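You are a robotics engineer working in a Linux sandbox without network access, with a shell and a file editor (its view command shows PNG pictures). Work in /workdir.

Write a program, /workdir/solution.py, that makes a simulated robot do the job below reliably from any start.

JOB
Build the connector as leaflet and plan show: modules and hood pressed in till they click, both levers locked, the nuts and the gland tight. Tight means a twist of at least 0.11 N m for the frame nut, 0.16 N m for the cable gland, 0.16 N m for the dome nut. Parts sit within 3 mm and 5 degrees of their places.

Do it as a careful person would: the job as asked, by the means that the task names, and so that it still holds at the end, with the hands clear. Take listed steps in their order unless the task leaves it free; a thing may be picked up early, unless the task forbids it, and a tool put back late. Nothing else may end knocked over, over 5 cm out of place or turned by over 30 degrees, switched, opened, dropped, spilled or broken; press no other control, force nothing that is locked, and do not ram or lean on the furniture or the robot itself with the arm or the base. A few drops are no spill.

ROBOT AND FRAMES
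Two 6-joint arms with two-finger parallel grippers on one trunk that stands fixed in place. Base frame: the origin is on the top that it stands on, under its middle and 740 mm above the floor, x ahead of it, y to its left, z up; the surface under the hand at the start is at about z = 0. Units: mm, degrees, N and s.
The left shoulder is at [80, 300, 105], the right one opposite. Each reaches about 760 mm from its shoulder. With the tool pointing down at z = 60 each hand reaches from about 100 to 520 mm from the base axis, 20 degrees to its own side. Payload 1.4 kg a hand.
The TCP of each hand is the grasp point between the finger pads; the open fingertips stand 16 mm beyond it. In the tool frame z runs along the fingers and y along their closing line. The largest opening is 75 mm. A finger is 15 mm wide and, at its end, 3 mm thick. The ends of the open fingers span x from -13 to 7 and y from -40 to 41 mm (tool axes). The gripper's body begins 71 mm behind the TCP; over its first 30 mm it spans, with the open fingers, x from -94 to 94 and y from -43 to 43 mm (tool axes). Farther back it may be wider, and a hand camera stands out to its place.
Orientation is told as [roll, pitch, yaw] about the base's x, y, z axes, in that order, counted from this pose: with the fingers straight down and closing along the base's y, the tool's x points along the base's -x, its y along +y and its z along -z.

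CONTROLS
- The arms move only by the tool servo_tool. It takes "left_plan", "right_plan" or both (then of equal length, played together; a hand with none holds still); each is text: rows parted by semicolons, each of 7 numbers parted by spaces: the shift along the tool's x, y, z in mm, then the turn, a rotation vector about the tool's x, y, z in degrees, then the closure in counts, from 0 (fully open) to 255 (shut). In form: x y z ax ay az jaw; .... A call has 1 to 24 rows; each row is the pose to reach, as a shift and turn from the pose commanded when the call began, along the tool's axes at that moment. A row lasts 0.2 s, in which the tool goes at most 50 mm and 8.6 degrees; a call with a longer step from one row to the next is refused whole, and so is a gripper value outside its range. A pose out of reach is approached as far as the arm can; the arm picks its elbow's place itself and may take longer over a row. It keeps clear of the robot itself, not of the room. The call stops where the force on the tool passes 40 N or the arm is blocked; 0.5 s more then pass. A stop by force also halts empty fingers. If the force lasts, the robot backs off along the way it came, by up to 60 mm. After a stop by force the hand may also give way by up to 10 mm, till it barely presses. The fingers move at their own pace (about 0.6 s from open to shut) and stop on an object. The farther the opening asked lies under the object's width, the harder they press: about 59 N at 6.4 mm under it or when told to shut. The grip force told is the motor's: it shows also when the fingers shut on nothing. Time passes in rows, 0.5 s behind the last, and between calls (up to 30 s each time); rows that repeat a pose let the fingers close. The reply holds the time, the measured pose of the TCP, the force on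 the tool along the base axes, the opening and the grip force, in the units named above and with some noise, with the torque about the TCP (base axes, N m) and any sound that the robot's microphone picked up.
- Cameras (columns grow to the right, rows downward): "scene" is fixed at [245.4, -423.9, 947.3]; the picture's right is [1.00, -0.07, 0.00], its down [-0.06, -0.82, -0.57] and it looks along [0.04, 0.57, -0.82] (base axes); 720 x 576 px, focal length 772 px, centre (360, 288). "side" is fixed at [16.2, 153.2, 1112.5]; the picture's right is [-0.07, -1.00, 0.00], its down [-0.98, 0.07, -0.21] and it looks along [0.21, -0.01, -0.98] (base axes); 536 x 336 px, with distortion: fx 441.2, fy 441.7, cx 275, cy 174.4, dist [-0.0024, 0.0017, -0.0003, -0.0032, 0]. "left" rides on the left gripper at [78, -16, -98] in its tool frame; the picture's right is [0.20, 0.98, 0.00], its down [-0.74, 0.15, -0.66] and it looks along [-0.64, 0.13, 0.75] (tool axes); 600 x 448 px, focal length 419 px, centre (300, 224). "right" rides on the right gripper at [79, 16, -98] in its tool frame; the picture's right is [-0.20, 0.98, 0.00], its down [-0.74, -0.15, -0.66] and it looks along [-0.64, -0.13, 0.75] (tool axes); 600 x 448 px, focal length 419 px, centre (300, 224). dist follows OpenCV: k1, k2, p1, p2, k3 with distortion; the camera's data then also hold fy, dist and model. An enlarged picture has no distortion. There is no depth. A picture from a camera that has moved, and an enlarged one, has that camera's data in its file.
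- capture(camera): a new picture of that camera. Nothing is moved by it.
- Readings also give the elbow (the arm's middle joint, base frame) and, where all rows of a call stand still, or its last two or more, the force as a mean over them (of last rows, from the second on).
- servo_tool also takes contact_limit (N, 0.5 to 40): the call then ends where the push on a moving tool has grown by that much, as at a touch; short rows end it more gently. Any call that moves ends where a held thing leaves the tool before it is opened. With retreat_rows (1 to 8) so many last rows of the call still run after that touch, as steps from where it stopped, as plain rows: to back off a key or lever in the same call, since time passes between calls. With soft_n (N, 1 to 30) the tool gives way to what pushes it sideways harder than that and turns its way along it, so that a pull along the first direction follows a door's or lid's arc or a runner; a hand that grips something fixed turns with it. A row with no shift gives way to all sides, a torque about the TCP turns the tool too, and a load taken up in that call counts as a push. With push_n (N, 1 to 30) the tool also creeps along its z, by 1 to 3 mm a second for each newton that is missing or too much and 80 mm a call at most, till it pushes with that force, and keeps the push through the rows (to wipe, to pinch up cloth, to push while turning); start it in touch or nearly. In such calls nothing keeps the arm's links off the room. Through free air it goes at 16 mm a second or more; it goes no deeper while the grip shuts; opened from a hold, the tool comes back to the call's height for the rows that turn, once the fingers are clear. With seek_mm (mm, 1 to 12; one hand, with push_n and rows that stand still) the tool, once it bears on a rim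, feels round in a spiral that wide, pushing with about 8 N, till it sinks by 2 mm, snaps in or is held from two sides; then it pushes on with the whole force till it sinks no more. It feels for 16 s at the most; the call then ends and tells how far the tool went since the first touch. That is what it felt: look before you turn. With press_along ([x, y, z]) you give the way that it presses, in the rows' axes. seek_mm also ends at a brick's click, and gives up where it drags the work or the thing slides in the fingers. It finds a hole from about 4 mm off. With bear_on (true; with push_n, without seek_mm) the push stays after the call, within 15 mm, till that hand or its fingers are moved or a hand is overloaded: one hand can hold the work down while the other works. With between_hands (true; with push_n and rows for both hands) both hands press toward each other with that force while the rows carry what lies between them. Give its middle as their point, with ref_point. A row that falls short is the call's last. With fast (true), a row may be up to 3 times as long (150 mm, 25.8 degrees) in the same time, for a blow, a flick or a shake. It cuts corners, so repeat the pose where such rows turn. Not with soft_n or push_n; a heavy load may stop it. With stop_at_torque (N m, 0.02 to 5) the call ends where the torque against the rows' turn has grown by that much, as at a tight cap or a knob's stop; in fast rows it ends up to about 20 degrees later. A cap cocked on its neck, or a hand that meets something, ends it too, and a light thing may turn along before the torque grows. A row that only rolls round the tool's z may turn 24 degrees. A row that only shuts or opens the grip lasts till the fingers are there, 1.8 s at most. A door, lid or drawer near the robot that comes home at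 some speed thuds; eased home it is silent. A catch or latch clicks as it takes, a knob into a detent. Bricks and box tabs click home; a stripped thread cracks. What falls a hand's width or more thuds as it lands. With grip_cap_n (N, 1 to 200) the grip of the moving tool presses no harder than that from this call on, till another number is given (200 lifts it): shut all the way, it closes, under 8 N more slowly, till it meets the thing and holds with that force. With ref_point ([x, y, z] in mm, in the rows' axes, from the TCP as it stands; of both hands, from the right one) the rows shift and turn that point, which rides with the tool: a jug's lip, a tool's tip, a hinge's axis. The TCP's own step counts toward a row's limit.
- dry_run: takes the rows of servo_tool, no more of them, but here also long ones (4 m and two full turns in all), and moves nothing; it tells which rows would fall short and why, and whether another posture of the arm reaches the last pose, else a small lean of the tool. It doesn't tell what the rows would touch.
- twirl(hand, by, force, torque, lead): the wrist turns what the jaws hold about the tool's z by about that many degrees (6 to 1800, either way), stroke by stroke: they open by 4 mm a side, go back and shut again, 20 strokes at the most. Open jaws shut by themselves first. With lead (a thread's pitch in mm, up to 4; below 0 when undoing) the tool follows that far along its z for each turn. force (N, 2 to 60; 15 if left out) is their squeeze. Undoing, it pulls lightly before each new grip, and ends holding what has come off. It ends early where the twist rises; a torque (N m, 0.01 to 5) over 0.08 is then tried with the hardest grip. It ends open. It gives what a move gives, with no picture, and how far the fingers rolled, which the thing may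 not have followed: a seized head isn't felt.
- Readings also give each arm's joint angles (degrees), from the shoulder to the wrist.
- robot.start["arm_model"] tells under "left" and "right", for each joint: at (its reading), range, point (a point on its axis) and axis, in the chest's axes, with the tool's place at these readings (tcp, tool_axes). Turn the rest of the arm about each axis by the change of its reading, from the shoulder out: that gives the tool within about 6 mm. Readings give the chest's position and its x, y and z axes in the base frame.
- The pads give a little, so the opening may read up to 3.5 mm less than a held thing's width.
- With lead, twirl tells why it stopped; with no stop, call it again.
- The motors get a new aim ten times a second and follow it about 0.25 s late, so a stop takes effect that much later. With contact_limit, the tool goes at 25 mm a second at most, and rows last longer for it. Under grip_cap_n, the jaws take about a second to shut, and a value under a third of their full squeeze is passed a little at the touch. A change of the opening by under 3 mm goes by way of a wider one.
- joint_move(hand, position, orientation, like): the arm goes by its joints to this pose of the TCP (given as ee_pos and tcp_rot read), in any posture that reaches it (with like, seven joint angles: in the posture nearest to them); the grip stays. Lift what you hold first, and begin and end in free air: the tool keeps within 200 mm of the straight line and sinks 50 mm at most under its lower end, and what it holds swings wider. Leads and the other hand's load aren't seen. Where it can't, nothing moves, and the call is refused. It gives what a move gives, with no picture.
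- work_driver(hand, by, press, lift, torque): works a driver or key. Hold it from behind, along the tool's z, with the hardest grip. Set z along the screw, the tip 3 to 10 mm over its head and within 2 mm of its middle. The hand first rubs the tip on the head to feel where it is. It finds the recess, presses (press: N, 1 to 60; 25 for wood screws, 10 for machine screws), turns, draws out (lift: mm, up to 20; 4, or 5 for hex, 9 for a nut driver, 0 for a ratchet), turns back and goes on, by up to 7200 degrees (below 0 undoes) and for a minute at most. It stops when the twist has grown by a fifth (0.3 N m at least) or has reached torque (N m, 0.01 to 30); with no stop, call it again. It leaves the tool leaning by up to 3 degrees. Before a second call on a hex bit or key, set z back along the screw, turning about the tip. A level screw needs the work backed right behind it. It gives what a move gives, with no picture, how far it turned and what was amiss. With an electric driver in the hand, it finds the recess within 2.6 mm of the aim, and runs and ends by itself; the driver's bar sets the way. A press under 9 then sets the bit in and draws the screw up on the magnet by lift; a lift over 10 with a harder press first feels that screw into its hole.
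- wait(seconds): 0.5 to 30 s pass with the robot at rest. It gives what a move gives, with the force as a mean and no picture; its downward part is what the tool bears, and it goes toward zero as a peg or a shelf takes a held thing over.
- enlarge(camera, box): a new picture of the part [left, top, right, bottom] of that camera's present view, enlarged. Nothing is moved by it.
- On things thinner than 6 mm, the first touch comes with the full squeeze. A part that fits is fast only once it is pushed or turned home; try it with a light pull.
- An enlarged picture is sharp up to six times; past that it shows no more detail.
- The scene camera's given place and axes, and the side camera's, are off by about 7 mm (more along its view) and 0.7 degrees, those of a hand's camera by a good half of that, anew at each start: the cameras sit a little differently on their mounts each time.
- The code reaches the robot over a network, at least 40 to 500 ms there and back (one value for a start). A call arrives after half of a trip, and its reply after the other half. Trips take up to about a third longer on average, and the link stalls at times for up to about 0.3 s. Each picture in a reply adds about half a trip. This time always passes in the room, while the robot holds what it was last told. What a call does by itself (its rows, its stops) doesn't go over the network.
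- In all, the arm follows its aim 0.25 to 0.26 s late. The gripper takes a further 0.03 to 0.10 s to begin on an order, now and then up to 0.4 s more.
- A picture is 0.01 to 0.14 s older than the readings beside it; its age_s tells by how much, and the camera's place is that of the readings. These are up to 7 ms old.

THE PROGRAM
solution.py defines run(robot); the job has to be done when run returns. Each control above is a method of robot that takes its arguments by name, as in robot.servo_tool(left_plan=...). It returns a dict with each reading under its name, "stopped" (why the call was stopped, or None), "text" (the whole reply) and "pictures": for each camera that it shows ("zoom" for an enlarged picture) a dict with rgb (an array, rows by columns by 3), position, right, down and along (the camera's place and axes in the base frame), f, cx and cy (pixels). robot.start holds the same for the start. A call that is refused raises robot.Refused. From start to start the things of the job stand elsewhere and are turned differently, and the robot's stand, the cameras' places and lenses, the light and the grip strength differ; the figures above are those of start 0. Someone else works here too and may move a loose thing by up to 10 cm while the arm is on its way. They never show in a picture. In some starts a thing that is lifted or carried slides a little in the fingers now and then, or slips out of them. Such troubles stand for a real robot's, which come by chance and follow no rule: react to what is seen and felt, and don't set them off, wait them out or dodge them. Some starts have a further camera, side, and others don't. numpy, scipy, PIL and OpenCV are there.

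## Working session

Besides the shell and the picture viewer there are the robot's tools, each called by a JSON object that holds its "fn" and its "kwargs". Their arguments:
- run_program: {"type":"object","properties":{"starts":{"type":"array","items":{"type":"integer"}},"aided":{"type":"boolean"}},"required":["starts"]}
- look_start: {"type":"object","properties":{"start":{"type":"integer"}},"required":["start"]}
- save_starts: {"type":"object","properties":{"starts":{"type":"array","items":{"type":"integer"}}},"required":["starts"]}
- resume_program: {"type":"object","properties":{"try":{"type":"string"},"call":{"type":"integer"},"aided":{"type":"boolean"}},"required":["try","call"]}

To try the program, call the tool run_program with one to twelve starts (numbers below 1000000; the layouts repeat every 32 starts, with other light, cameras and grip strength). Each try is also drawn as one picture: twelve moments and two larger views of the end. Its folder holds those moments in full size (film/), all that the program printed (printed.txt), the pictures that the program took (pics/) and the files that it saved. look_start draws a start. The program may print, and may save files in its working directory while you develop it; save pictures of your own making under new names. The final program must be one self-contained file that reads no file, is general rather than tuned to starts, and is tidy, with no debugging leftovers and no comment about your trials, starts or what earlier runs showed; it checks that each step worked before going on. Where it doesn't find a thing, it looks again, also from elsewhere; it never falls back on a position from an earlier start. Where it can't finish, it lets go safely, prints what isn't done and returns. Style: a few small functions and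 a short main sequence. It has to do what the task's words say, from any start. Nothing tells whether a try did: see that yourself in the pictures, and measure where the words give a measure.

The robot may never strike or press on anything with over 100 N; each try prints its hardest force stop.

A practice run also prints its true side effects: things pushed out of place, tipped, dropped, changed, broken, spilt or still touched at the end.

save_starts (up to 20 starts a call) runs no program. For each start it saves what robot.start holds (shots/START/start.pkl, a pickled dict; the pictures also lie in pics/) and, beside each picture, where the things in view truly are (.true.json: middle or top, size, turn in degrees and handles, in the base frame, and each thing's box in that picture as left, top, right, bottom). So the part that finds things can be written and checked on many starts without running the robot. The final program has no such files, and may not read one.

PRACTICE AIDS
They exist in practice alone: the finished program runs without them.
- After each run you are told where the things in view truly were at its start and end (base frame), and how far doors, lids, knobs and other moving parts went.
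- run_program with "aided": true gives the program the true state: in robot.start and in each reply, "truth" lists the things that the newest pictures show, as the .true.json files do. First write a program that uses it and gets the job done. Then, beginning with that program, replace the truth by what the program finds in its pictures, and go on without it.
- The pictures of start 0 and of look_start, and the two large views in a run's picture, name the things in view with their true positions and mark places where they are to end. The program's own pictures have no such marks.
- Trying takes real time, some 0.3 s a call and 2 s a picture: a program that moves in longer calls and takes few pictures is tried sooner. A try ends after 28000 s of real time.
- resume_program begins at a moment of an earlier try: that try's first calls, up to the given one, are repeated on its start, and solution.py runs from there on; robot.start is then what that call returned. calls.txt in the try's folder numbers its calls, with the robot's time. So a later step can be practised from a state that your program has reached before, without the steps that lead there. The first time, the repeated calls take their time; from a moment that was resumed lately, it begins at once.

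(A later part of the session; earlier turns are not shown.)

View /workdir/pics/m0.png

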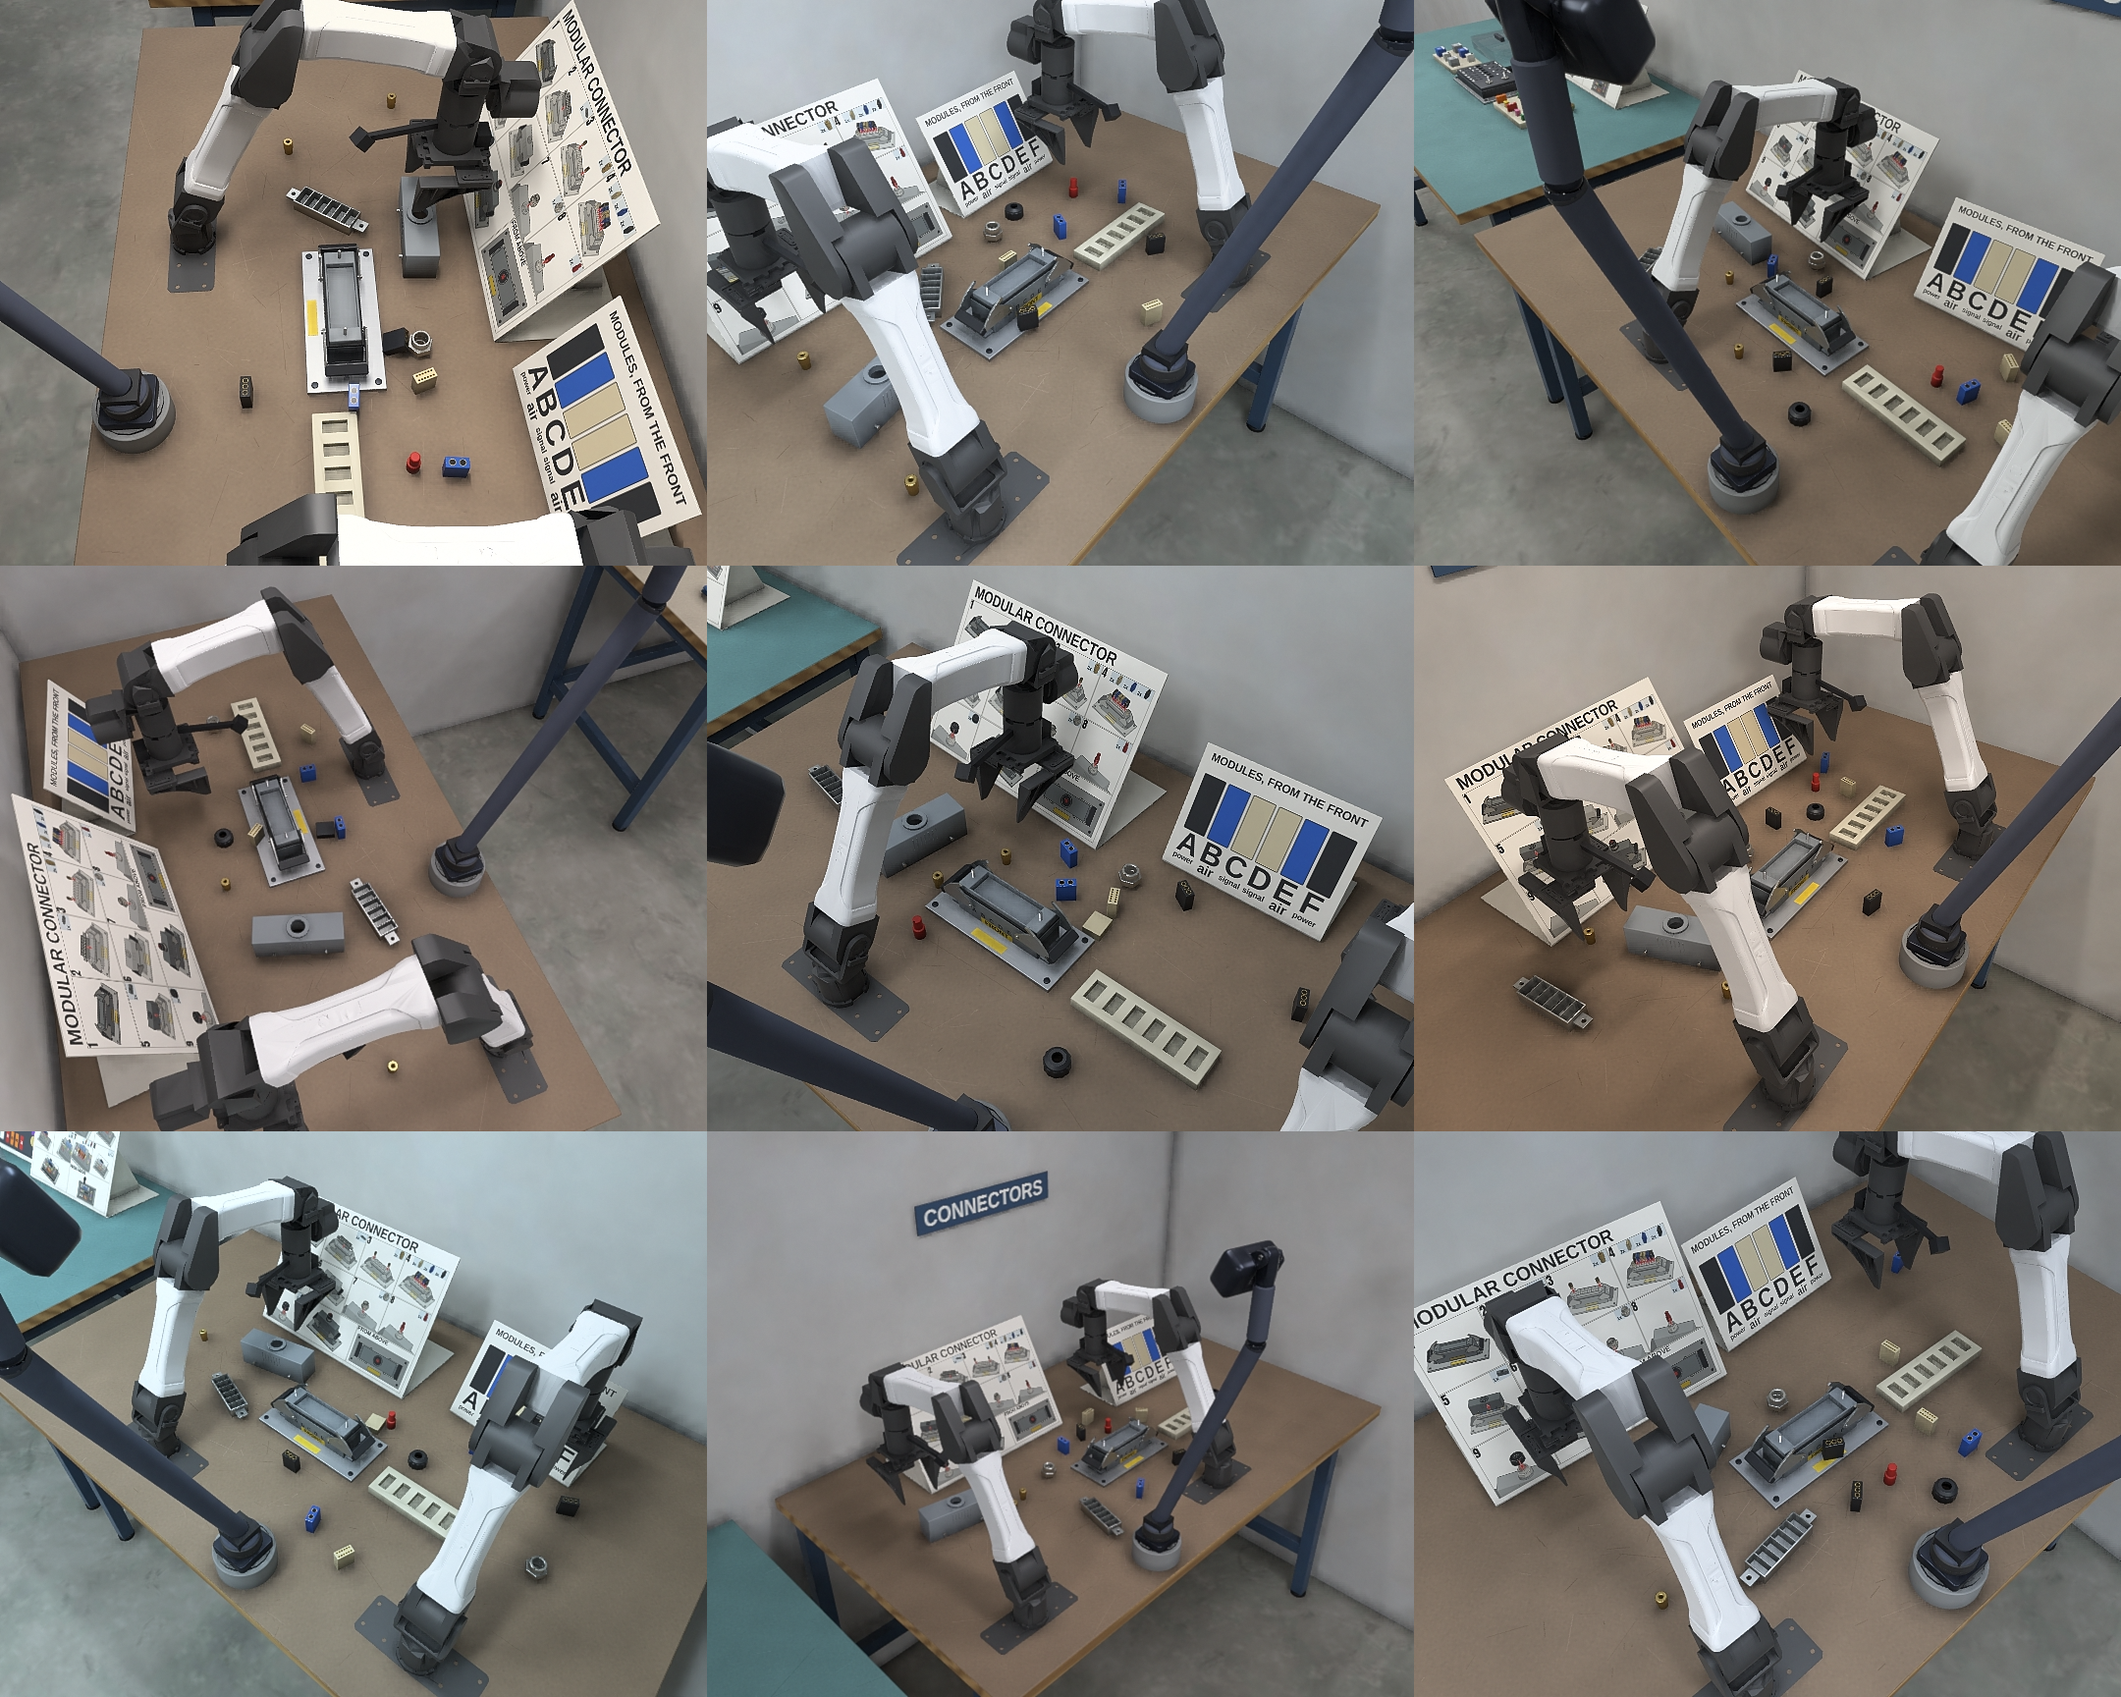

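{"fn": "save_starts", "kwargs": {"starts": [16,17,18,19,20,21,22,23,24,25,26,27,28,29,30,31]}}

```text
shots/16: start.pkl, pics/000_scene.true.json, pics/000_right.true.json, pics/000_left.true.json, pics/000_side.true.json
shots/17: start.pkl, pics/000_scene.true.json, pics/000_right.true.json, pics/000_left.true.json, pics/000_side.true.json
shots/18: start.pkl, pics/000_scene.true.json, pics/000_right.true.json, pics/000_left.true.json, pics/000_side.true.json
shots/19: start.pkl, pics/000_scene.true.json, pics/000_right.true.json, pics/000_left.true.json, pics/000_side.true.json
shots/20: start.pkl, pics/000_scene.true.json, pics/000_right.true.json, pics/000_left.true.json, pics/000_side.true.json
shots/21: start.pkl, pics/000_scene.true.json, pics/000_right.true.json, pics/000_left.true.json, pics/000_side.true.json
shots/22: start.pkl, pics/000_scene.true.json, pics/000_right.true.json, pics/000_left.true.json, pics/000_side.true.json
shots/23: start.pkl, pics/000_scene.true.json, pics/000_right.true.json, pics/000_left.true.json, pics/000_side.true.json
shots/24: start.pkl, pics/000_scene.true.json, pics/000_right.true.json, pics/000_left.true.json, pics/000_side.true.json
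shots/25: start.pkl, pics/000_scene.true.json, pics/000_right.true.json, pics/000_left.true.json, pics/000_side.true.json
shots/26: start.pkl, pics/000_scene.true.json, pics/000_right.true.json, pics/000_left.true.json, pics/000_side.true.json
shots/27: start.pkl, pics/000_scene.true.json, pics/000_right.true.json, pics/000_left.true.json, pics/000_side.true.json
shots/28: start.pkl, pics/000_scene.true.json, pics/000_right.true.json, pics/000_left.true.json, pics/000_side.true.json
shots/29: start.pkl, pics/000_scene.true.json, pics/000_right.true.json, pics/000_left.true.json, pics/000_side.true.json
shots/30: start.pkl, pics/000_scene.true.json, pics/000_right.true.json, pics/000_left.true.json, pics/000_side.true.json
shots/31: start.pkl, pics/000_scene.true.json, pics/000_right.true.json, pics/000_left.true.json, pics/000_side.true.json
```

```bash
cd /workdir; cat > solution.py <<'E'
import numpy as np, time
def run(robot):
    print([k for k in dir(robot) if not k.startswith('_')])
    r=robot.joint_move(hand='left',position=[200,600,250],orientation=[0,0,60]); print(r['text']); print(r.keys())
    r=robot.capture(camera='scene'); print(r['text'])
    for box in ([200,0,480,224],[230,20,360,124],[340,60,470,164],[220,100,350,204],[320,150,450,254],[215,290,405,442]):
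        r=robot.enlarge(camera='scene',box=box); print(r['text'], {k:(v.shape if k=='rgb' else v) for k,v in r['pictures']['zoom'].items()})
    r=robot.joint_move(hand='left',position=[330,380,250],orientation=[0,-15,0]); print(r['text'])
    r=robot.capture(camera='left'); print(r['text'])
    r=robot.servo_tool(left_plan='0 0 -10 0 0 0 0'); print(r['text']); print(r.keys(), r['pictures'].keys())
    r=robot.dry_run(left_plan='0 0 -100 0 0 0 0;0 0 -1000 0 0 0 0'); print(r)
E
```

```text
(no output)
```

{"fn": "run_program", "kwargs": {"starts": [4], "aided": true}}

```text
start 4: the program crashed; ended at 0 s after 1 calls; force stops 0; side effects: none; picture: runs/004_start4/film.png
truly, at the start (base frame, mm): module frame middle [311.0, 621.0, 11.0], turned 79.0 degrees; sealing bung middle [188.0, 280.0, 20.0], turned -67.0 degrees; frame nut middle [274.0, 326.0, 13.0], turned 127.0 degrees; frame nut middle [376.0, 276.0, 13.0], turned -35.0 degrees; power module middle [417.0, -214.0, 18.0], turned 110.0 degrees; air module middle [379.0, 156.0, 18.0], turned -139.0 degrees; signal module middle [402.0, 85.0, 18.0], turned -64.0 degrees; signal module middle [360.0, 83.0, 7.0], turned 2.0 degrees; air module middle [440.0, 199.0, 18.0], turned 159.0 degrees; power module middle [482.0, 9.0, 18.0], turned 147.0 degrees; connector hood middle [313.0, 409.0, 33.0], turned 168.0 degrees; cable gland middle [464.0, 97.0, 16.0], turned 139.0 degrees; dome nut middle [152.0, -7.0, 11.0], turned 146.0 degrees; left locking lever middle [283.0, 279.0, 41.0], turned to 35.0 degrees (shut 0.0, open 35.0); leaflet middle [595.0, 381.0, 133.0], turned -94.0 degrees; right locking lever middle [283.0, 101.0, 41.0], turned to 35.0 degrees (shut 0.0, open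 35.0)
truly, at the end (base frame, mm): module frame middle [311.0, 621.0, 11.0], turned 79.0 degrees; sealing bung middle [188.0, 280.0, 20.0], turned -67.0 degrees; frame nut middle [274.0, 326.0, 13.0], turned 127.0 degrees; frame nut middle [376.0, 276.0, 13.0], turned -35.0 degrees; power module middle [417.0, -214.0, 18.0], turned 110.0 degrees; air module middle [379.0, 156.0, 18.0], turned -139.0 degrees; signal module middle [402.0, 85.0, 18.0], turned -64.0 degrees; signal module middle [360.0, 83.0, 7.0], turned 2.0 degrees; air module middle [440.0, 199.0, 18.0], turned 159.0 degrees; power module middle [482.0, 9.0, 18.0], turned 147.0 degrees; connector hood middle [313.0, 409.0, 33.0], turned 168.0 degrees; cable gland middle [464.0, 97.0, 16.0], turned 139.0 degrees; dome nut middle [152.0, -7.0, 11.0], turned 146.0 degrees; left locking lever middle [283.0, 279.0, 41.0], turned to 35.0 degrees (shut 0.0, open 35.0); leaflet middle [595.0, 381.0, 133.0], turned -94.0 degrees; right locking lever middle [283.0, 101.0, 41.0], turned to 35.0 degrees (shut 0.0, open 35.0)
truly, parts that move: left locking lever turns from 0 (shut) to 35 (open) degrees: 35 at the start, 35 to 35 on the way, 35 at the end; right locking lever turns from 0 (shut) to 35 (open) degrees: 35 at the start, 35 to 35 on the way, 35 at the end
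['Refused', 'start']
Traceback (most recent call last):
  File "solution.py", line 4, in run
    r=robot.joint_move(hand='left',position=[200,600,250],orientation=[0,0,60]); print(r['text']); print(r.keys())
Refused: it found no way there; nothing moved
```

```bash
cd /workdir; cat > kin0.py <<'E'
import pickle,numpy as np
from scipy.spatial.transform import Rotation as Rot
np.set_printoptions(precision=2,suppress=True,linewidth=200)
for s in (0,1,2,3):
  d=pickle.load(open(f'shots/{s}/start.pkl','rb'))
  for h in ('left','right'):
    m=d['arm_model'][h]
    # undo to zero posture
    P=np.array(m['point']);A=np.array(m['axis']);tcp=np.array(m['tcp']);T=np.array(m['tool_axes']).T
    q0=[0,0,0,90,90,90,0]
    for i in range(7):
        if i==2: continue
        R=Rot.from_rotvec(A[i]/np.linalg.norm(A[i])*np.radians(q0[i]-m['at'][i])).as_matrix()
        p=P[i].copy()
        P[i+1:]=(P[i+1:]-p)@R.T+p; A[i+1:]=A[i+1:]@R.T; tcp=R@(tcp-p)+p; T=R@T
    print(s,h,P.ravel(),tcp)
    if s==0: print(A,T)
    R=Rot.from_euler('xyz',d[h+'_tcp_rot'],degrees=True).as_matrix()@np.diag([-1,1,-1])
    c=d['pictures'][h]
    print('  cam',R.T@(c['position']-d[h+'_ee_pos']),np.array([c['right'],c['down'],c['along']]).dot(R).ravel().round(4).tolist(), np.abs(R-np.array(m['tool_axes']).T).max())
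E
python3 kin0.py
cat > solution.py <<'E'
import numpy as np, time
def run(robot):
    r=robot.joint_move(hand='left',position=[150,620,120],orientation=[0,0,70]); print(r['text']); print(r.keys())
    r=robot.capture(camera='scene'); print(r['text'])
    for box in ([200,0,480,224],[230,20,360,124],[340,60,470,164],[220,100,350,204],[320,150,450,254],[215,290,405,442]):
        r=robot.enlarge(camera='scene',box=box); print(r['text'], {k:(v.shape if k=='rgb' else v) for k,v in r['pictures']['zoom'].items()})
    r=robot.joint_move(hand='left',position=[380,380,220],orientation=[0,-20,0]); print(r['text'])
    r=robot.capture(camera='left'); print(r['text'])
    r=robot.servo_tool(left_plan='0 0 -10 0 0 0 0'); print(r['text']); print(r.keys(), r['pictures'].keys())
    r=robot.dry_run(left_plan='0 0 -100 0 0 0 0;0 0 -1000 0 0 0 0'); print(r)
E
```

```text
0 left [ 60.   300.   -40.9   80.   299.94   0.    80.   299.94   0.    79.98 300.03 263.99 324.99 299.99 324.   364.47 300.05 249.97 324.96 300.04 214.68] [280.97 299.98  83.67]
[[ 0.  0. -1.]
 [-0.  1.  0.]
 [ 0.  0.  0.]
 [-0.  1. -0.]
 [-0.  1. -0.]
 [ 1.  0. -0.]
 [ 0.  0.  1.]] [[-1. -0. -0.]
 [-0.  1. -0.]
 [ 0. -0. -1.]]
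  cam [ 78.96 -17.05 -97.61] [0.2047, 0.9788, -0.0004, -0.7394, 0.1544, -0.6553, -0.6414, 0.1344, 0.7553] 0.0009025576003103275
0 right [  60.   -300.    -40.9    80.   -300.02    0.     80.   -300.02    0.     80.   -299.95  264.04  324.99 -299.99  324.04  364.48 -300.01  250.07  325.   -300.02  214.78] [ 280.99 -300.01   83.7 ]
[[ 0.  0.  1.]
 [-0.  1.  0.]
 [ 0.  0.  0.]
 [-0.  1.  0.]
 [-0.  1.  0.]
 [-1. -0. -0.]
 [-0. -0. -1.]] [[-1. -0. -0.]
 [-0.  1. -0.]
 [-0. -0. -1.]]
  cam [ 79.23  16.18 -99.1 ] [-0.2024, 0.9794, 0.0003, -0.7397, -0.1527, -0.6552, -0.6416, -0.1328, 0.7554] 0.0007833877950529297
1 left [ 60.   300.   -40.9   80.   299.93   0.    80.   299.93   0.    79.94 299.98 264.06 325.01 300.   324.03 364.45 299.95 249.98 325.01 299.99 214.7 ] [280.98 299.96  83.7 ]
  cam [ 77.83 -16.24 -97.3 ] [0.2025, 0.9793, -0.0, -0.7377, 0.1525, -0.6577, -0.6442, 0.1332, 0.7532] 0.0008906514152237327
1 right [  60.   -300.    -40.9    80.   -300.01    0.     80.   -300.01    0.     80.01 -299.93  263.99  325.04 -299.99  324.04  364.47 -299.99  250.09  325.03 -300.02  214.71] [ 281.04 -299.99   83.78]
  cam [ 77.88  16.14 -99.4 ] [-0.2046, 0.9789, 0.0009, -0.7379, -0.1535, -0.6572, -0.643, -0.1352, 0.7537] 0.0005879678162346448
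2 left [ 60.   300.   -40.9   80.   299.93  -0.    80.   299.93  -0.    80.   299.99 264.06 324.93 299.96 324.08 364.43 300.01 250.01 324.98 299.97 214.76] [280.98 300.    83.78]
  cam [ 78.63 -17.47 -97.61] [0.2032, 0.9792, 0.0003, -0.738, 0.1534, -0.6571, -0.6434, 0.1331, 0.7538] 0.000844945586545847
2 right [  60.   -300.    -40.9    80.   -300.02   -0.     80.   -300.02   -0.     79.96 -300.    264.04  324.95 -299.94  324.07  364.49 -299.96  250.01  325.   -300.01  214.69] [ 281.03 -299.96   83.73]
  cam [ 79.41  16.17 -99.59] [-0.2042, 0.979, 0.0003, -0.7371, -0.1535, -0.6581, -0.6442, -0.1347, 0.753] 0.0007321044884048599
3 left [ 60.   300.   -40.9   80.   299.93  -0.    80.   299.93  -0.    80.04 299.99 264.01 325.05 299.96 324.01 364.5  300.01 250.01 325.01 300.   214.78] [281.06 299.96  83.72]
  cam [ 78.16 -15.6  -97.58] [0.2016, 0.9795, -0.0002, -0.7384, 0.1518, -0.657, -0.6435, 0.1326, 0.7538] 0.0008448791346480963
3 right [  60.   -300.    -40.9    80.   -300.      0.     80.   -300.      0.     80.02 -300.    264.04  324.97 -299.97  324.02  364.47 -299.96  250.05  324.99 -299.98  214.67] [ 280.94 -300.04   83.71]
  cam [ 78.18  16.75 -99.77] [-0.2028, 0.9792, -0.0004, -0.7381, -0.1531, -0.6572, -0.6435, -0.1329, 0.7538] 0.0006394850295364908
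```

{"fn": "run_program", "kwargs": {"starts": [4], "aided": true}}

```text
start 4: the program ran to its end; ended at 6 s after 12 calls; force stops 0; side effects: none; picture: runs/005_start4/film.png
truly, at the start (base frame, mm): module frame middle [311.0, 621.0, 11.0], turned 79.0 degrees; sealing bung middle [188.0, 280.0, 20.0], turned -67.0 degrees; frame nut middle [274.0, 326.0, 13.0], turned 127.0 degrees; frame nut middle [376.0, 276.0, 13.0], turned -35.0 degrees; power module middle [417.0, -214.0, 18.0], turned 110.0 degrees; air module middle [379.0, 156.0, 18.0], turned -139.0 degrees; signal module middle [402.0, 85.0, 18.0], turned -64.0 degrees; signal module middle [360.0, 83.0, 7.0], turned 2.0 degrees; air module middle [440.0, 199.0, 18.0], turned 159.0 degrees; power module middle [482.0, 9.0, 18.0], turned 147.0 degrees; connector hood middle [313.0, 409.0, 33.0], turned 168.0 degrees; cable gland middle [464.0, 97.0, 16.0], turned 139.0 degrees; dome nut middle [152.0, -7.0, 11.0], turned 146.0 degrees; left locking lever middle [283.0, 279.0, 41.0], turned to 35.0 degrees (shut 0.0, open 35.0); leaflet middle [595.0, 381.0, 133.0], turned -94.0 degrees; right locking lever middle [283.0, 101.0, 41.0], turned to 35.0 degrees (shut 0.0, open 35.0)
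truly, at the end (base frame, mm): module frame middle [311.0, 621.0, 11.0], turned 79.0 degrees; sealing bung middle [188.0, 280.0, 20.0], turned -67.0 degrees; frame nut middle [274.0, 326.0, 13.0], turned 127.0 degrees; frame nut middle [376.0, 276.0, 13.0], turned -35.0 degrees; power module middle [417.0, -214.0, 18.0], turned 110.0 degrees; air module middle [379.0, 156.0, 18.0], turned -139.0 degrees; signal module middle [402.0, 85.0, 18.0], turned -64.0 degrees; signal module middle [360.0, 83.0, 7.0], turned 2.0 degrees; air module middle [440.0, 199.0, 18.0], turned 159.0 degrees; power module middle [482.0, 9.0, 18.0], turned 147.0 degrees; connector hood middle [313.0, 409.0, 33.0], turned 168.0 degrees; cable gland middle [464.0, 97.0, 16.0], turned 139.0 degrees; dome nut middle [152.0, -7.0, 11.0], turned 146.0 degrees; left locking lever middle [283.0, 279.0, 41.0], turned to 35.0 degrees (shut 0.0, open 35.0); leaflet middle [595.0, 381.0, 133.0], turned -94.0 degrees; module holder middle [263.0, -65.0, 9.0], turned -90.0 degrees
truly, parts that move: left locking lever turns from 0 (shut) to 35 (open) degrees: 35 at the start, 35 to 35 on the way, 35 at the end; right locking lever turns from 0 (shut) to 35 (open) degrees: 35 at the start, 35 to 35 on the way, 35 at the end
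 the last pose from here)', 'left hand would fall short': 'row 1, 2 (row 1: joint 4 at its end (1 is at the shoulder); short by 72.0 mm and 0.0 degrees; no clear posture reaches the last pose from here)', 'truth': [{'name': 'module frame', 'centre': [311.0, 621.0, 11.0], 'size': [144.0, 37.0, 22.0], 'yaw': 79.0, 'tilt': 0, 'foot_top_z': [0.0, 22.0]}, {'name': 'sealing bung', 'centre': [188.0, 280.0, 20.0], 'size': [18.0, 18.0, 40.0], 'yaw': -67.0, 'tilt': 0, 'foot_top_z': [0.0, 40.0]}, {'name': 'frame nut', 'centre': [274.0, 326.0, 13.0], 'size': [16.0, 16.0, 26.0], 'yaw': 127.0, 'tilt': 0, 'foot_top_z': [0.0, 26.0]}, {'name': 'frame nut', 'centre': [376.0, 276.0, 13.0], 'size': [16.0, 16.0, 26.0], 'yaw': -35.0, 'tilt': 0, 'foot_top_z': [0.0, 26.0]}, {'name': 'power module', 'centre': [417.0, -214.0, 18.0], 'size': [14.0, 31.0, 36.0], 'yaw': 110.0, 'tilt': 0, 'foot_top_z': [0.0, 36.0]}, {'name': 'air module', 'centre': [379.0, 156.0, 18.0], 'size': [14.0, 31.0, 36.0], 'yaw': -139.0, 'tilt': 0, 'foot_top_z': [0.0, 36.0]}, {'name': 'signal module', 'centre': [402.0, 85.0, 18.0], 'size': [14.0, 31.0, 36.0], 'yaw': -64.0, 'tilt': 0, 'foot_top_z': [0.0, 36.0]}, {'name': 'signal module', 'centre': [360.0, 83.0, 7.0], 'size': [14.0, 31.0, 36.0], 'yaw': 2.0, 'tilt': 90, 'foot_top_z': [0.0, 14.0]}, {'name': 'air module', 'centre': [440.0, 199.0, 18.0], 'size': [14.0, 31.0, 36.0], 'yaw': 159.0, 'tilt': 0, 'foot_top_z': [0.0, 36.0]}, {'name': 'power module', 'centre': [482.0, 9.0, 18.0], 'size': [14.0, 31.0, 36.0], 'yaw': 147.0, 'tilt': 0, 'foot_top_z': [0.0, 36.0]}, {'name': 'connector hood', 'centre': [313.0, 409.0, 33.0], 'size': [155.0, 62.0, 65.0], 'yaw': 168.0, 'tilt': 0, 'foot_top_z': [0.0, 65.0]}, {'name': 'cable gland', 'centre': [464.0, 97.0, 16.0], 'size': [32.0, 37.0, 31.0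], 'yaw': 139.0, 'tilt': 0, 'foot_top_z': [0.0, 31.0]}, {'name': 'dome nut', 'centre': [152.0, -7.0, 11.0], 'size': [36.0, 36.0, 22.0], 'yaw': 146.0, 'tilt': 0, 'foot_top_z': [0.0, 23.0]}, {'name': 'left locking lever', 'centre': [283.0, 279.0, 41.0], 'handles': [[283.0, 292.0, 34.0]], 'moves': 'turns', 'axis': [-1.0, 0.0, 0.0], 'pivot': [283.0, 235.0, 42.0], 'now': 35.0, 'shut_open': [0.0, 35.0]}, {'name': 'leaflet', 'centre': [595.0, 381.0, 133.0], 'size': [420.0, 193.0, 265.0], 'yaw': -94.0, 'tilt': 0, 'foot_top_z': [0.0, 265.0]}, {'name': 'module holder', 'centre': [263.0, -65.0, 9.0], 'size': [200.0, 60.0, 18.0], 'yaw': -90.0, 'tilt': 0, 'foot_top_z': [0.0, 18.0]}], 'pictures': {}}
```

```bash
cd /workdir; ls -R runs/005_start4; cut -c1-400 runs/005_start4/printed.txt | head -130 | grep -v '^right\|^chest'; cat runs/005_start4/calls.txt
```

```text
runs/005_start4:
calls.txt
film
film.png
pics
printed.txt
solution.py

runs/005_start4/film:
00_0s.png
01_0s.png
02_0s.png
03_2s.png
04_2s.png
05_2s.png
06_2s.png
07_2s.png
08_2s.png
09_6s.png
10_6s.png
11_6s.png

runs/005_start4/pics:
000_left.json
000_left.png
000_right.json
000_right.png
000_scene.json
000_scene.png
000_side.json
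000_side.png
002_scene.json
002_scene.png
003_zoom.json
003_zoom.png
004_zoom.json
004_zoom.png
005_zoom.json
005_zoom.png
006_zoom.json
006_zoom.png
007_zoom.json
007_zoom.png
008_zoom.json
008_zoom.png
010_left.json
010_left.png
clock: 1.6
left_ee_pos: [149.1, 621.6, 120.1]
left_tcp_rot: [0.3, -0.3, 70.1]
left_contact_force: [1.8, 5.6, 1.0]
left_ft_torque: [0.06, 0.01, 0.08]
left_grip_width: 75.1
left_grasp_force: 0.0
left_joint angles: [-73.8, 23.3, 0.0, 77.5, 78.9, 90.3, -3.8]
left_elbow: [93.8, 422.2, 346.0]
dict_keys(['stopped', 'text', 'clock', 'left_ee_pos', 'left_tcp_rot', 'left_contact_force', 'left_ft_torque', 'left_grip_width', 'left_grasp_force', 'left_joint angles', 'left_elbow', 'right_ee_pos', 'right_tcp_rot', 'right_contact_force', 'right_ft_torque', 'right_grip_width', 'right_grasp_force', 'right_joint angles', 'right_elbow', 'chest position', 'chest axes', 'truth', 'pictures'])
taken
2.57 times; it has an f, cx and cy of its own {'position': array([-192.4, -282.9,  890.3]), 'right': array([ 0.6294, -0.7771,  0.    ]), 'down': array([-0.5741, -0.4649, -0.674 ]), 'along': array([ 0.5238,  0.4242, -0.7387]), 'f': 1961.1, 'cx': 411.4, 'cy': 740.6, 'age_s': 0.04, 'rgb': (576, 720, 3)}
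5.54 times; it has an f, cx and cy of its own {'position': array([-192.4, -282.9,  890.3]), 'right': array([ 0.6294, -0.7771,  0.    ]), 'down': array([-0.5741, -0.4649, -0.674 ]), 'along': array([ 0.5238,  0.4242, -0.7387]), 'f': 4224.0, 'cx': 720.0, 'cy': 1484.3, 'age_s': 0.04, 'rgb': (576, 720, 3)}
5.54 times; it has an f, cx and cy of its own {'position': array([-192.4, -282.9,  890.3]), 'right': array([ 0.6294, -0.7771,  0.    ]), 'down': array([-0.5741, -0.4649, -0.674 ]), 'along': array([ 0.5238,  0.4242, -0.7387]), 'f': 4224.0, 'cx': 110.8, 'cy': 1262.8, 'age_s': 0.027, 'rgb': (576, 720, 3)}
5.54 times; it has an f, cx and cy of its own {'position': array([-192.4, -282.9,  890.3]), 'right': array([ 0.6294, -0.7771,  0.    ]), 'down': array([-0.5741, -0.4649, -0.674 ]), 'along': array([ 0.5238,  0.4242, -0.7387]), 'f': 4224.0, 'cx': 775.4, 'cy': 1041.2, 'age_s': 0.024, 'rgb': (576, 720, 3)}
5.54 times; it has an f, cx and cy of its own {'position': array([-192.4, -282.9,  890.3]), 'right': array([ 0.6294, -0.7771,  0.    ]), 'down': array([-0.5741, -0.4649, -0.674 ]), 'along': array([ 0.5238,  0.4242, -0.7387]), 'f': 4224.0, 'cx': 221.5, 'cy': 764.3, 'age_s': 0.044, 'rgb': (576, 720, 3)}
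3.79 times; it has an f, cx and cy of its own {'position': array([-192.4, -282.9,  890.3]), 'right': array([ 0.6294, -0.7771,  0.    ]), 'down': array([-0.5741, -0.4649, -0.674 ]), 'along': array([ 0.5238,  0.4242, -0.7387]), 'f': 2890.1, 'cx': 549.5, 'cy': -7.6, 'age_s': 0.027, 'rgb': (576, 720, 3)}
clock: 4.8
left_ee_pos: [381.3, 380.0, 218.8]
left_tcp_rot: [0.0, -20.0, 0.2]
left_contact_force: [4.5, 2.0, 3.3]
left_ft_torque: [-0.02, -0.03, -0.04]
left_grip_width: 75.1
left_grasp_force: 0.1
left_joint angles: [-14.7, 8.1, 0.0, 73.9, 78.5, 85.1, -13.6]
left_elbow: [114.0, 311.9, 366.6]
taken
clock: 6.0
left_ee_pos: [377.2, 379.4, 227.7]
left_tcp_rot: [0.0, -19.9, 0.0]
left_contact_force: [-5.2, -1.5, -5.4]
left_ft_torque: [0.02, -0.05, -0.03]
left_grip_width: 75.1
left_grasp_force: 0.0
left_joint angles: [-14.7, 8.2, 0.0, 71.6, 81.0, 85.0, -13.8]
left_elbow: [114.9, 315.4, 367.1]
left joints allow a turn about the tool's z of: [100.0, -140.0]
dict_keys(['stopped', 'text', 'clock', 'left_ee_pos', 'left_tcp_rot', 'left_contact_force', 'left_ft_torque', 'left_grip_width', 'left_grasp_force', 'left_joint angles', 'left_elbow', 'right_ee_pos', 'right_tcp_rot', 'right_contact_force', 'right_ft_torque', 'right_grip_width', 'right_grasp_force', 'right_joint angles', 'right_elbow', "left joints allow a turn about the tool's z of", 'chest positi
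{'stopped': None, 'text': 'left hand would fall short: row 1, 2 (row 1: joint 4 at its end (1 is at the shoulder); short by 72.0 mm and 0.0 degrees; no clear posture reaches the last pose from here)', 'left hand would fall short': 'row 1, 2 (row 1: joint 4 at its end (1 is at the shoulder); short by 72.0 mm and 0.0 degrees; no clear posture reaches the last pose from here)', 'truth': [{'name': 'mo
1 1.6 s joint_move
2 1.8 s capture
3 2.0 s enlarge
4 2.2 s enlarge
5 2.5 s enlarge
6 2.7 s enlarge
7 2.9 s enlarge
8 3.3 s enlarge
9 4.8 s joint_move
10 5.0 s capture
11 6.0 s servo_tool
12 6.1 s dry_run
```

View /workdir/runs/005_start4/pics/004_zoom.png

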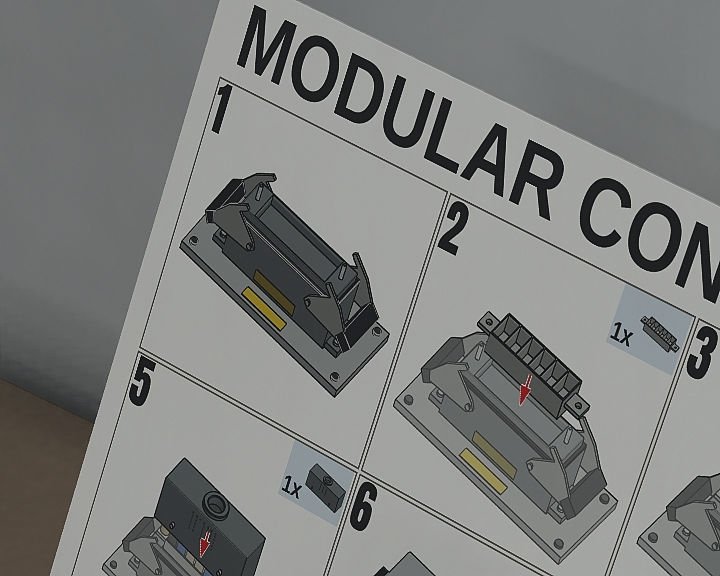

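View /workdir/runs/005_start4/pics/005_zoom.png

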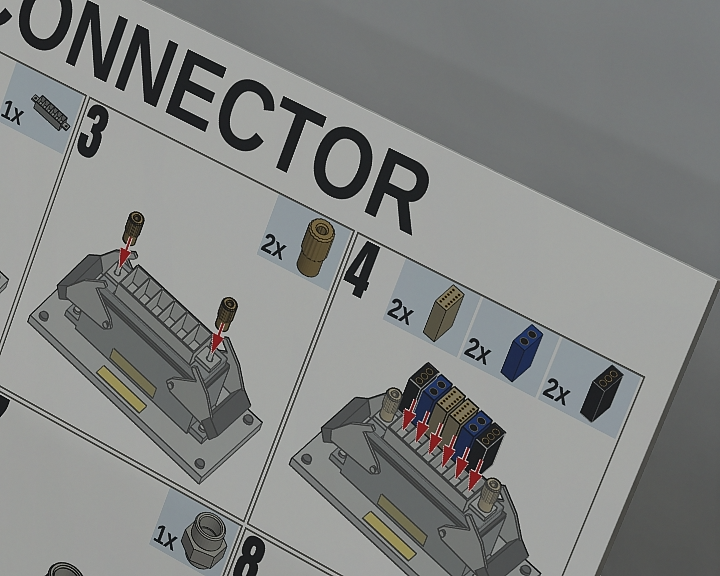

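View /workdir/runs/005_start4/pics/006_zoom.png

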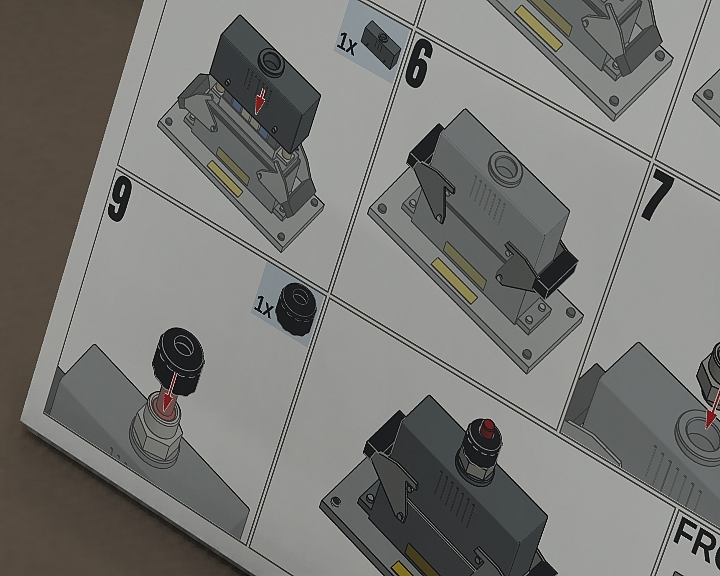

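View /workdir/runs/005_start4/pics/007_zoom.png

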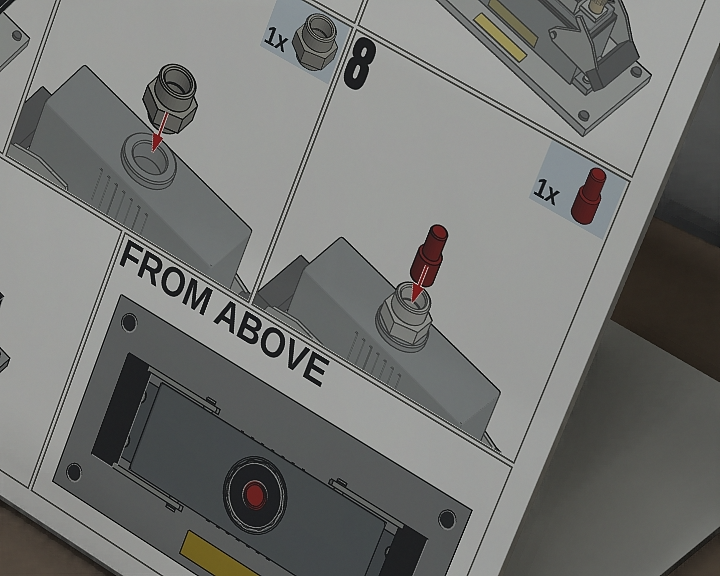

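View /workdir/runs/005_start4/pics/008_zoom.png

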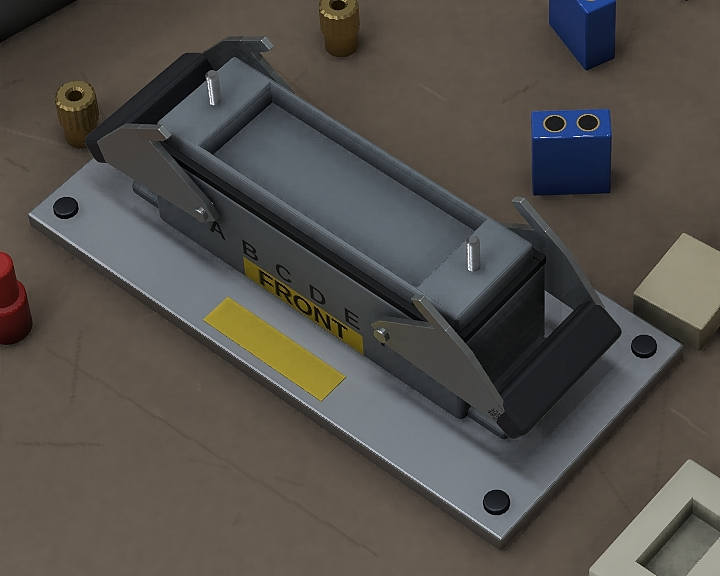

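```bash
cd /workdir; cat > summ2.py <<'E'
import json,glob,pickle,sys
import numpy as np, cv2
ab={'air module':'A','power module':'P','signal module':'S','cable gland':'G','connector hood':'H','dome nut':'D','frame nut':'N','module frame':'F','sealing bung':'B'}
col={'A':(255,80,0),'P':(0,0,0),'S':(100,190,210),'G':(150,150,150),'H':(150,120,100),'D':(30,30,30),'N':(0,150,200),'F':(90,90,90),'B':(0,0,255)}
W=np.full((8*250,4*560,3),255,np.uint8)
ALL={}
for s in range(32):
    th={}
    for f in glob.glob(f'shots/{s}/pics/*.true.json'):
        for t in json.load(open(f))['things']:
            th[(t['name'],tuple(t['centre']))]=t
    ALL[s]=list(th.values())
    by=None
    for t in th.values():
        if 'pivot' in t: by=t['pivot'][1]+(45 if 'right' in t['name'] else -45); bx=t['pivot'][0]
    out=[]
    ox,oy=s%4*560+280,s//4*250+245
    def P(x,y): return (int(ox-y*0.38),int(oy-x*0.38))
    def rect(c,sz,yaw,co,fill=True):
        a=np.radians(yaw);u=np.array([np.cos(a),np.sin(a)]);v=np.array([-u[1],u[0]])
        pts=np.array([P(*(np.array(c[:2])+i*u*sz[0]/2+j*v*sz[1]/2)) for i,j in((1,1),(1,-1),(-1,-1),(-1,1))])
        cv2.fillPoly(W,[pts],co) if fill else cv2.polylines(W,[pts],True,co)
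    rect([bx,by],[110,240],0,(200,200,200))
    for y in (300,-300): cv2.circle(W,P(60,y),15,(0,0,0))
    cv2.putText(W,str(s),(ox-270,oy-220),0,0.7,(0,0,0),2)
    n=0
    for k in sorted(th):
        t=th[k]
        if t['name'] in ab:
            a=ab[t['name']];n+=1
            rect(t['centre'],t['size'],t['yaw'],col[a])
            if t['tilt'] or t['foot_top_z'][0]>1:
                out.append(f"{a}({t['centre'][0]-bx:.0f},{t['centre'][1]-by:.0f},{t['centre'][2]:.0f}) yaw{t['yaw']:.0f} tilt{t['tilt']}")
                cv2.circle(W,P(*t['centre'][:2]),12,(255,0,255))
        elif 'size' in t: rect(t['centre'],t['size'],t['yaw'],(0,160,0),False)
    d=pickle.load(open(f'shots/{s}/start.pkl','rb'))
    p=d['pictures']['scene']
    print(s,n,(bx,by),'side' in d['pictures'],p['position'].round().tolist(),p['f'],out)
cv2.imwrite('pics/lay.png',W)
pickle.dump(ALL,open('truth_all.pkl','wb'))
E
python3 summ2.py
```

```text
0 13 (283.0, 140.0) True [245.0, -424.0, 947.0] 771.9 ['A(7,-136,22) yaw175 tilt19', 'P(73,-52,16) yaw-6 tilt55']
1 13 (283.0, -10.0) True [-305.0, 571.0, 747.0] 687.0 ['P(-52,32,26) yaw-28 tilt0']
2 13 (283.0, 190.0) True [-317.0, -424.0, 796.0] 650.3 []
3 13 (283.0, -210.0) True [378.0, 445.0, 976.0] 600.1 ['P(-83,35,7) yaw-27 tilt90', 'S(48,13,26) yaw130 tilt0']
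4 13 (283.0, 190.0) True [-192.0, -283.0, 890.0] 762.7 ['S(77,-107,7) yaw2 tilt90']
5 13 (283.0, -10.0) True [-186.0, 668.0, 781.0] 650.7 []
6 13 (283.0, 90.0) True [-250.0, -425.0, 848.0] 586.7 ['S(82,-67,7) yaw110 tilt90']
7 13 (283.0, -210.0) True [-723.0, 986.0, 1110.0] 791.3 []
8 12 (283.0, -10.0) True [-182.0, 463.0, 898.0] 723.0 ['P(-41,-8,26) yaw-28 tilt0']
9 13 (283.0, 290.0) True [173.0, 1026.0, 743.0] 653.8 []
10 13 (283.0, 290.0) True [-201.0, 1294.0, 996.0] 791.3 []
11 13 (283.0, -110.0) True [-168.0, 341.0, 926.0] 761.5 ['P(79,-37,7) yaw135 tilt90']
12 13 (283.0, 290.0) True [68.0, 966.0, 1282.0] 764.7 ['A(-79,37,7) yaw-11 tilt90']
13 13 (283.0, 140.0) True [-200.0, -340.0, 939.0] 791.3 []
14 13 (283.0, 90.0) True [-91.0, 10.0, 620.0] 368.2 ['S(48,-89,27) yaw138 tilt10']
15 13 (380.0, -218.0) True [506.0, -898.0, 898.0] 730.0 ['S(-139,-18,7) yaw-75 tilt90']
16 13 (283.0, 190.0) True [-361.0, 674.0, 749.0] 550.0 []Traceback (most recent call last):
  File "/workdir/summ2.py", line 23, in <module>
    rect([bx,by],[110,240],0,(200,200,200))
    ~~~~^^^^^^^^^^^^^^^^^^^^^^^^^^^^^^^^^^^
  File "/workdir/summ2.py", line 21, in rect
    pts=np.array([P(*(np.array(c[:2])+i*u*sz[0]/2+j*v*sz[1]/2)) for i,j in((1,1),(1,-1),(-1,-1),(-1,1))])
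                      ~~~~~~~~~~~~~~~^~~~~~~~~~~~
TypeError: unsupported operand type(s) for +: 'NoneType' and 'float'
```

View /workdir/pics/lay.png

```text
The path /workdir/pics/lay.png does not exist. Please provide a valid path.
```

```bash
cd /workdir; sed -i 's/    by=None/    by=bx=0/' summ2.py; python3 summ2.py | tail -17
```

```text
15 13 (380.0, -218.0) True [506.0, -898.0, 898.0] 730.0 ['S(-139,-18,7) yaw-75 tilt90']
16 13 (283.0, 190.0) True [-361.0, 674.0, 749.0] 550.0 []
17 13 (0, 0) True [-89.0, -4.0, 622.0] 300.2 ['P(237,35,26) yaw138 tilt0']
18 13 (283.0, 90.0) True [-230.0, -463.0, 779.0] 695.6 []
19 13 (283.0, 290.0) True [193.0, 987.0, 783.0] 552.5 []
20 13 (283.0, 90.0) True [-249.0, 598.0, 1224.0] 791.3 ['P(-83,-25,7) yaw142 tilt90', 'P(79,-95,7) yaw146 tilt90']
21 13 (283.0, 140.0) True [453.0, 846.0, 856.0] 523.2 []
22 13 (283.0, -210.0) True [-101.0, -29.0, 617.0] 293.5 ['S(42,39,26) yaw-26 tilt0']
23 13 (283.0, 190.0) True [-67.0, -310.0, 1007.0] 530.2 []
24 13 (283.0, -110.0) True [376.0, 634.0, 1260.0] 753.4 []
25 13 (0, 0) True [545.0, 480.0, 966.0] 538.1 []
26 13 (0, 0) True [-195.0, 653.0, 740.0] 721.6 []
27 13 (283.0, 290.0) True [283.0, 936.0, 856.0] 654.7 []
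28 13 (283.0, 190.0) True [-323.0, -381.0, 766.0] 741.4 []
29 13 (0, 0) True [-86.0, -17.0, 627.0] 276.5 []
30 13 (283.0, -310.0) True [-289.0, -894.0, 788.0] 679.7 []
31 13 (283.0, 90.0) True [-219.0, -488.0, 814.0] 766.9 ['A(-93,-104,7) yaw125 tilt90', 'S(45,26,26) yaw-92 tilt0']
```

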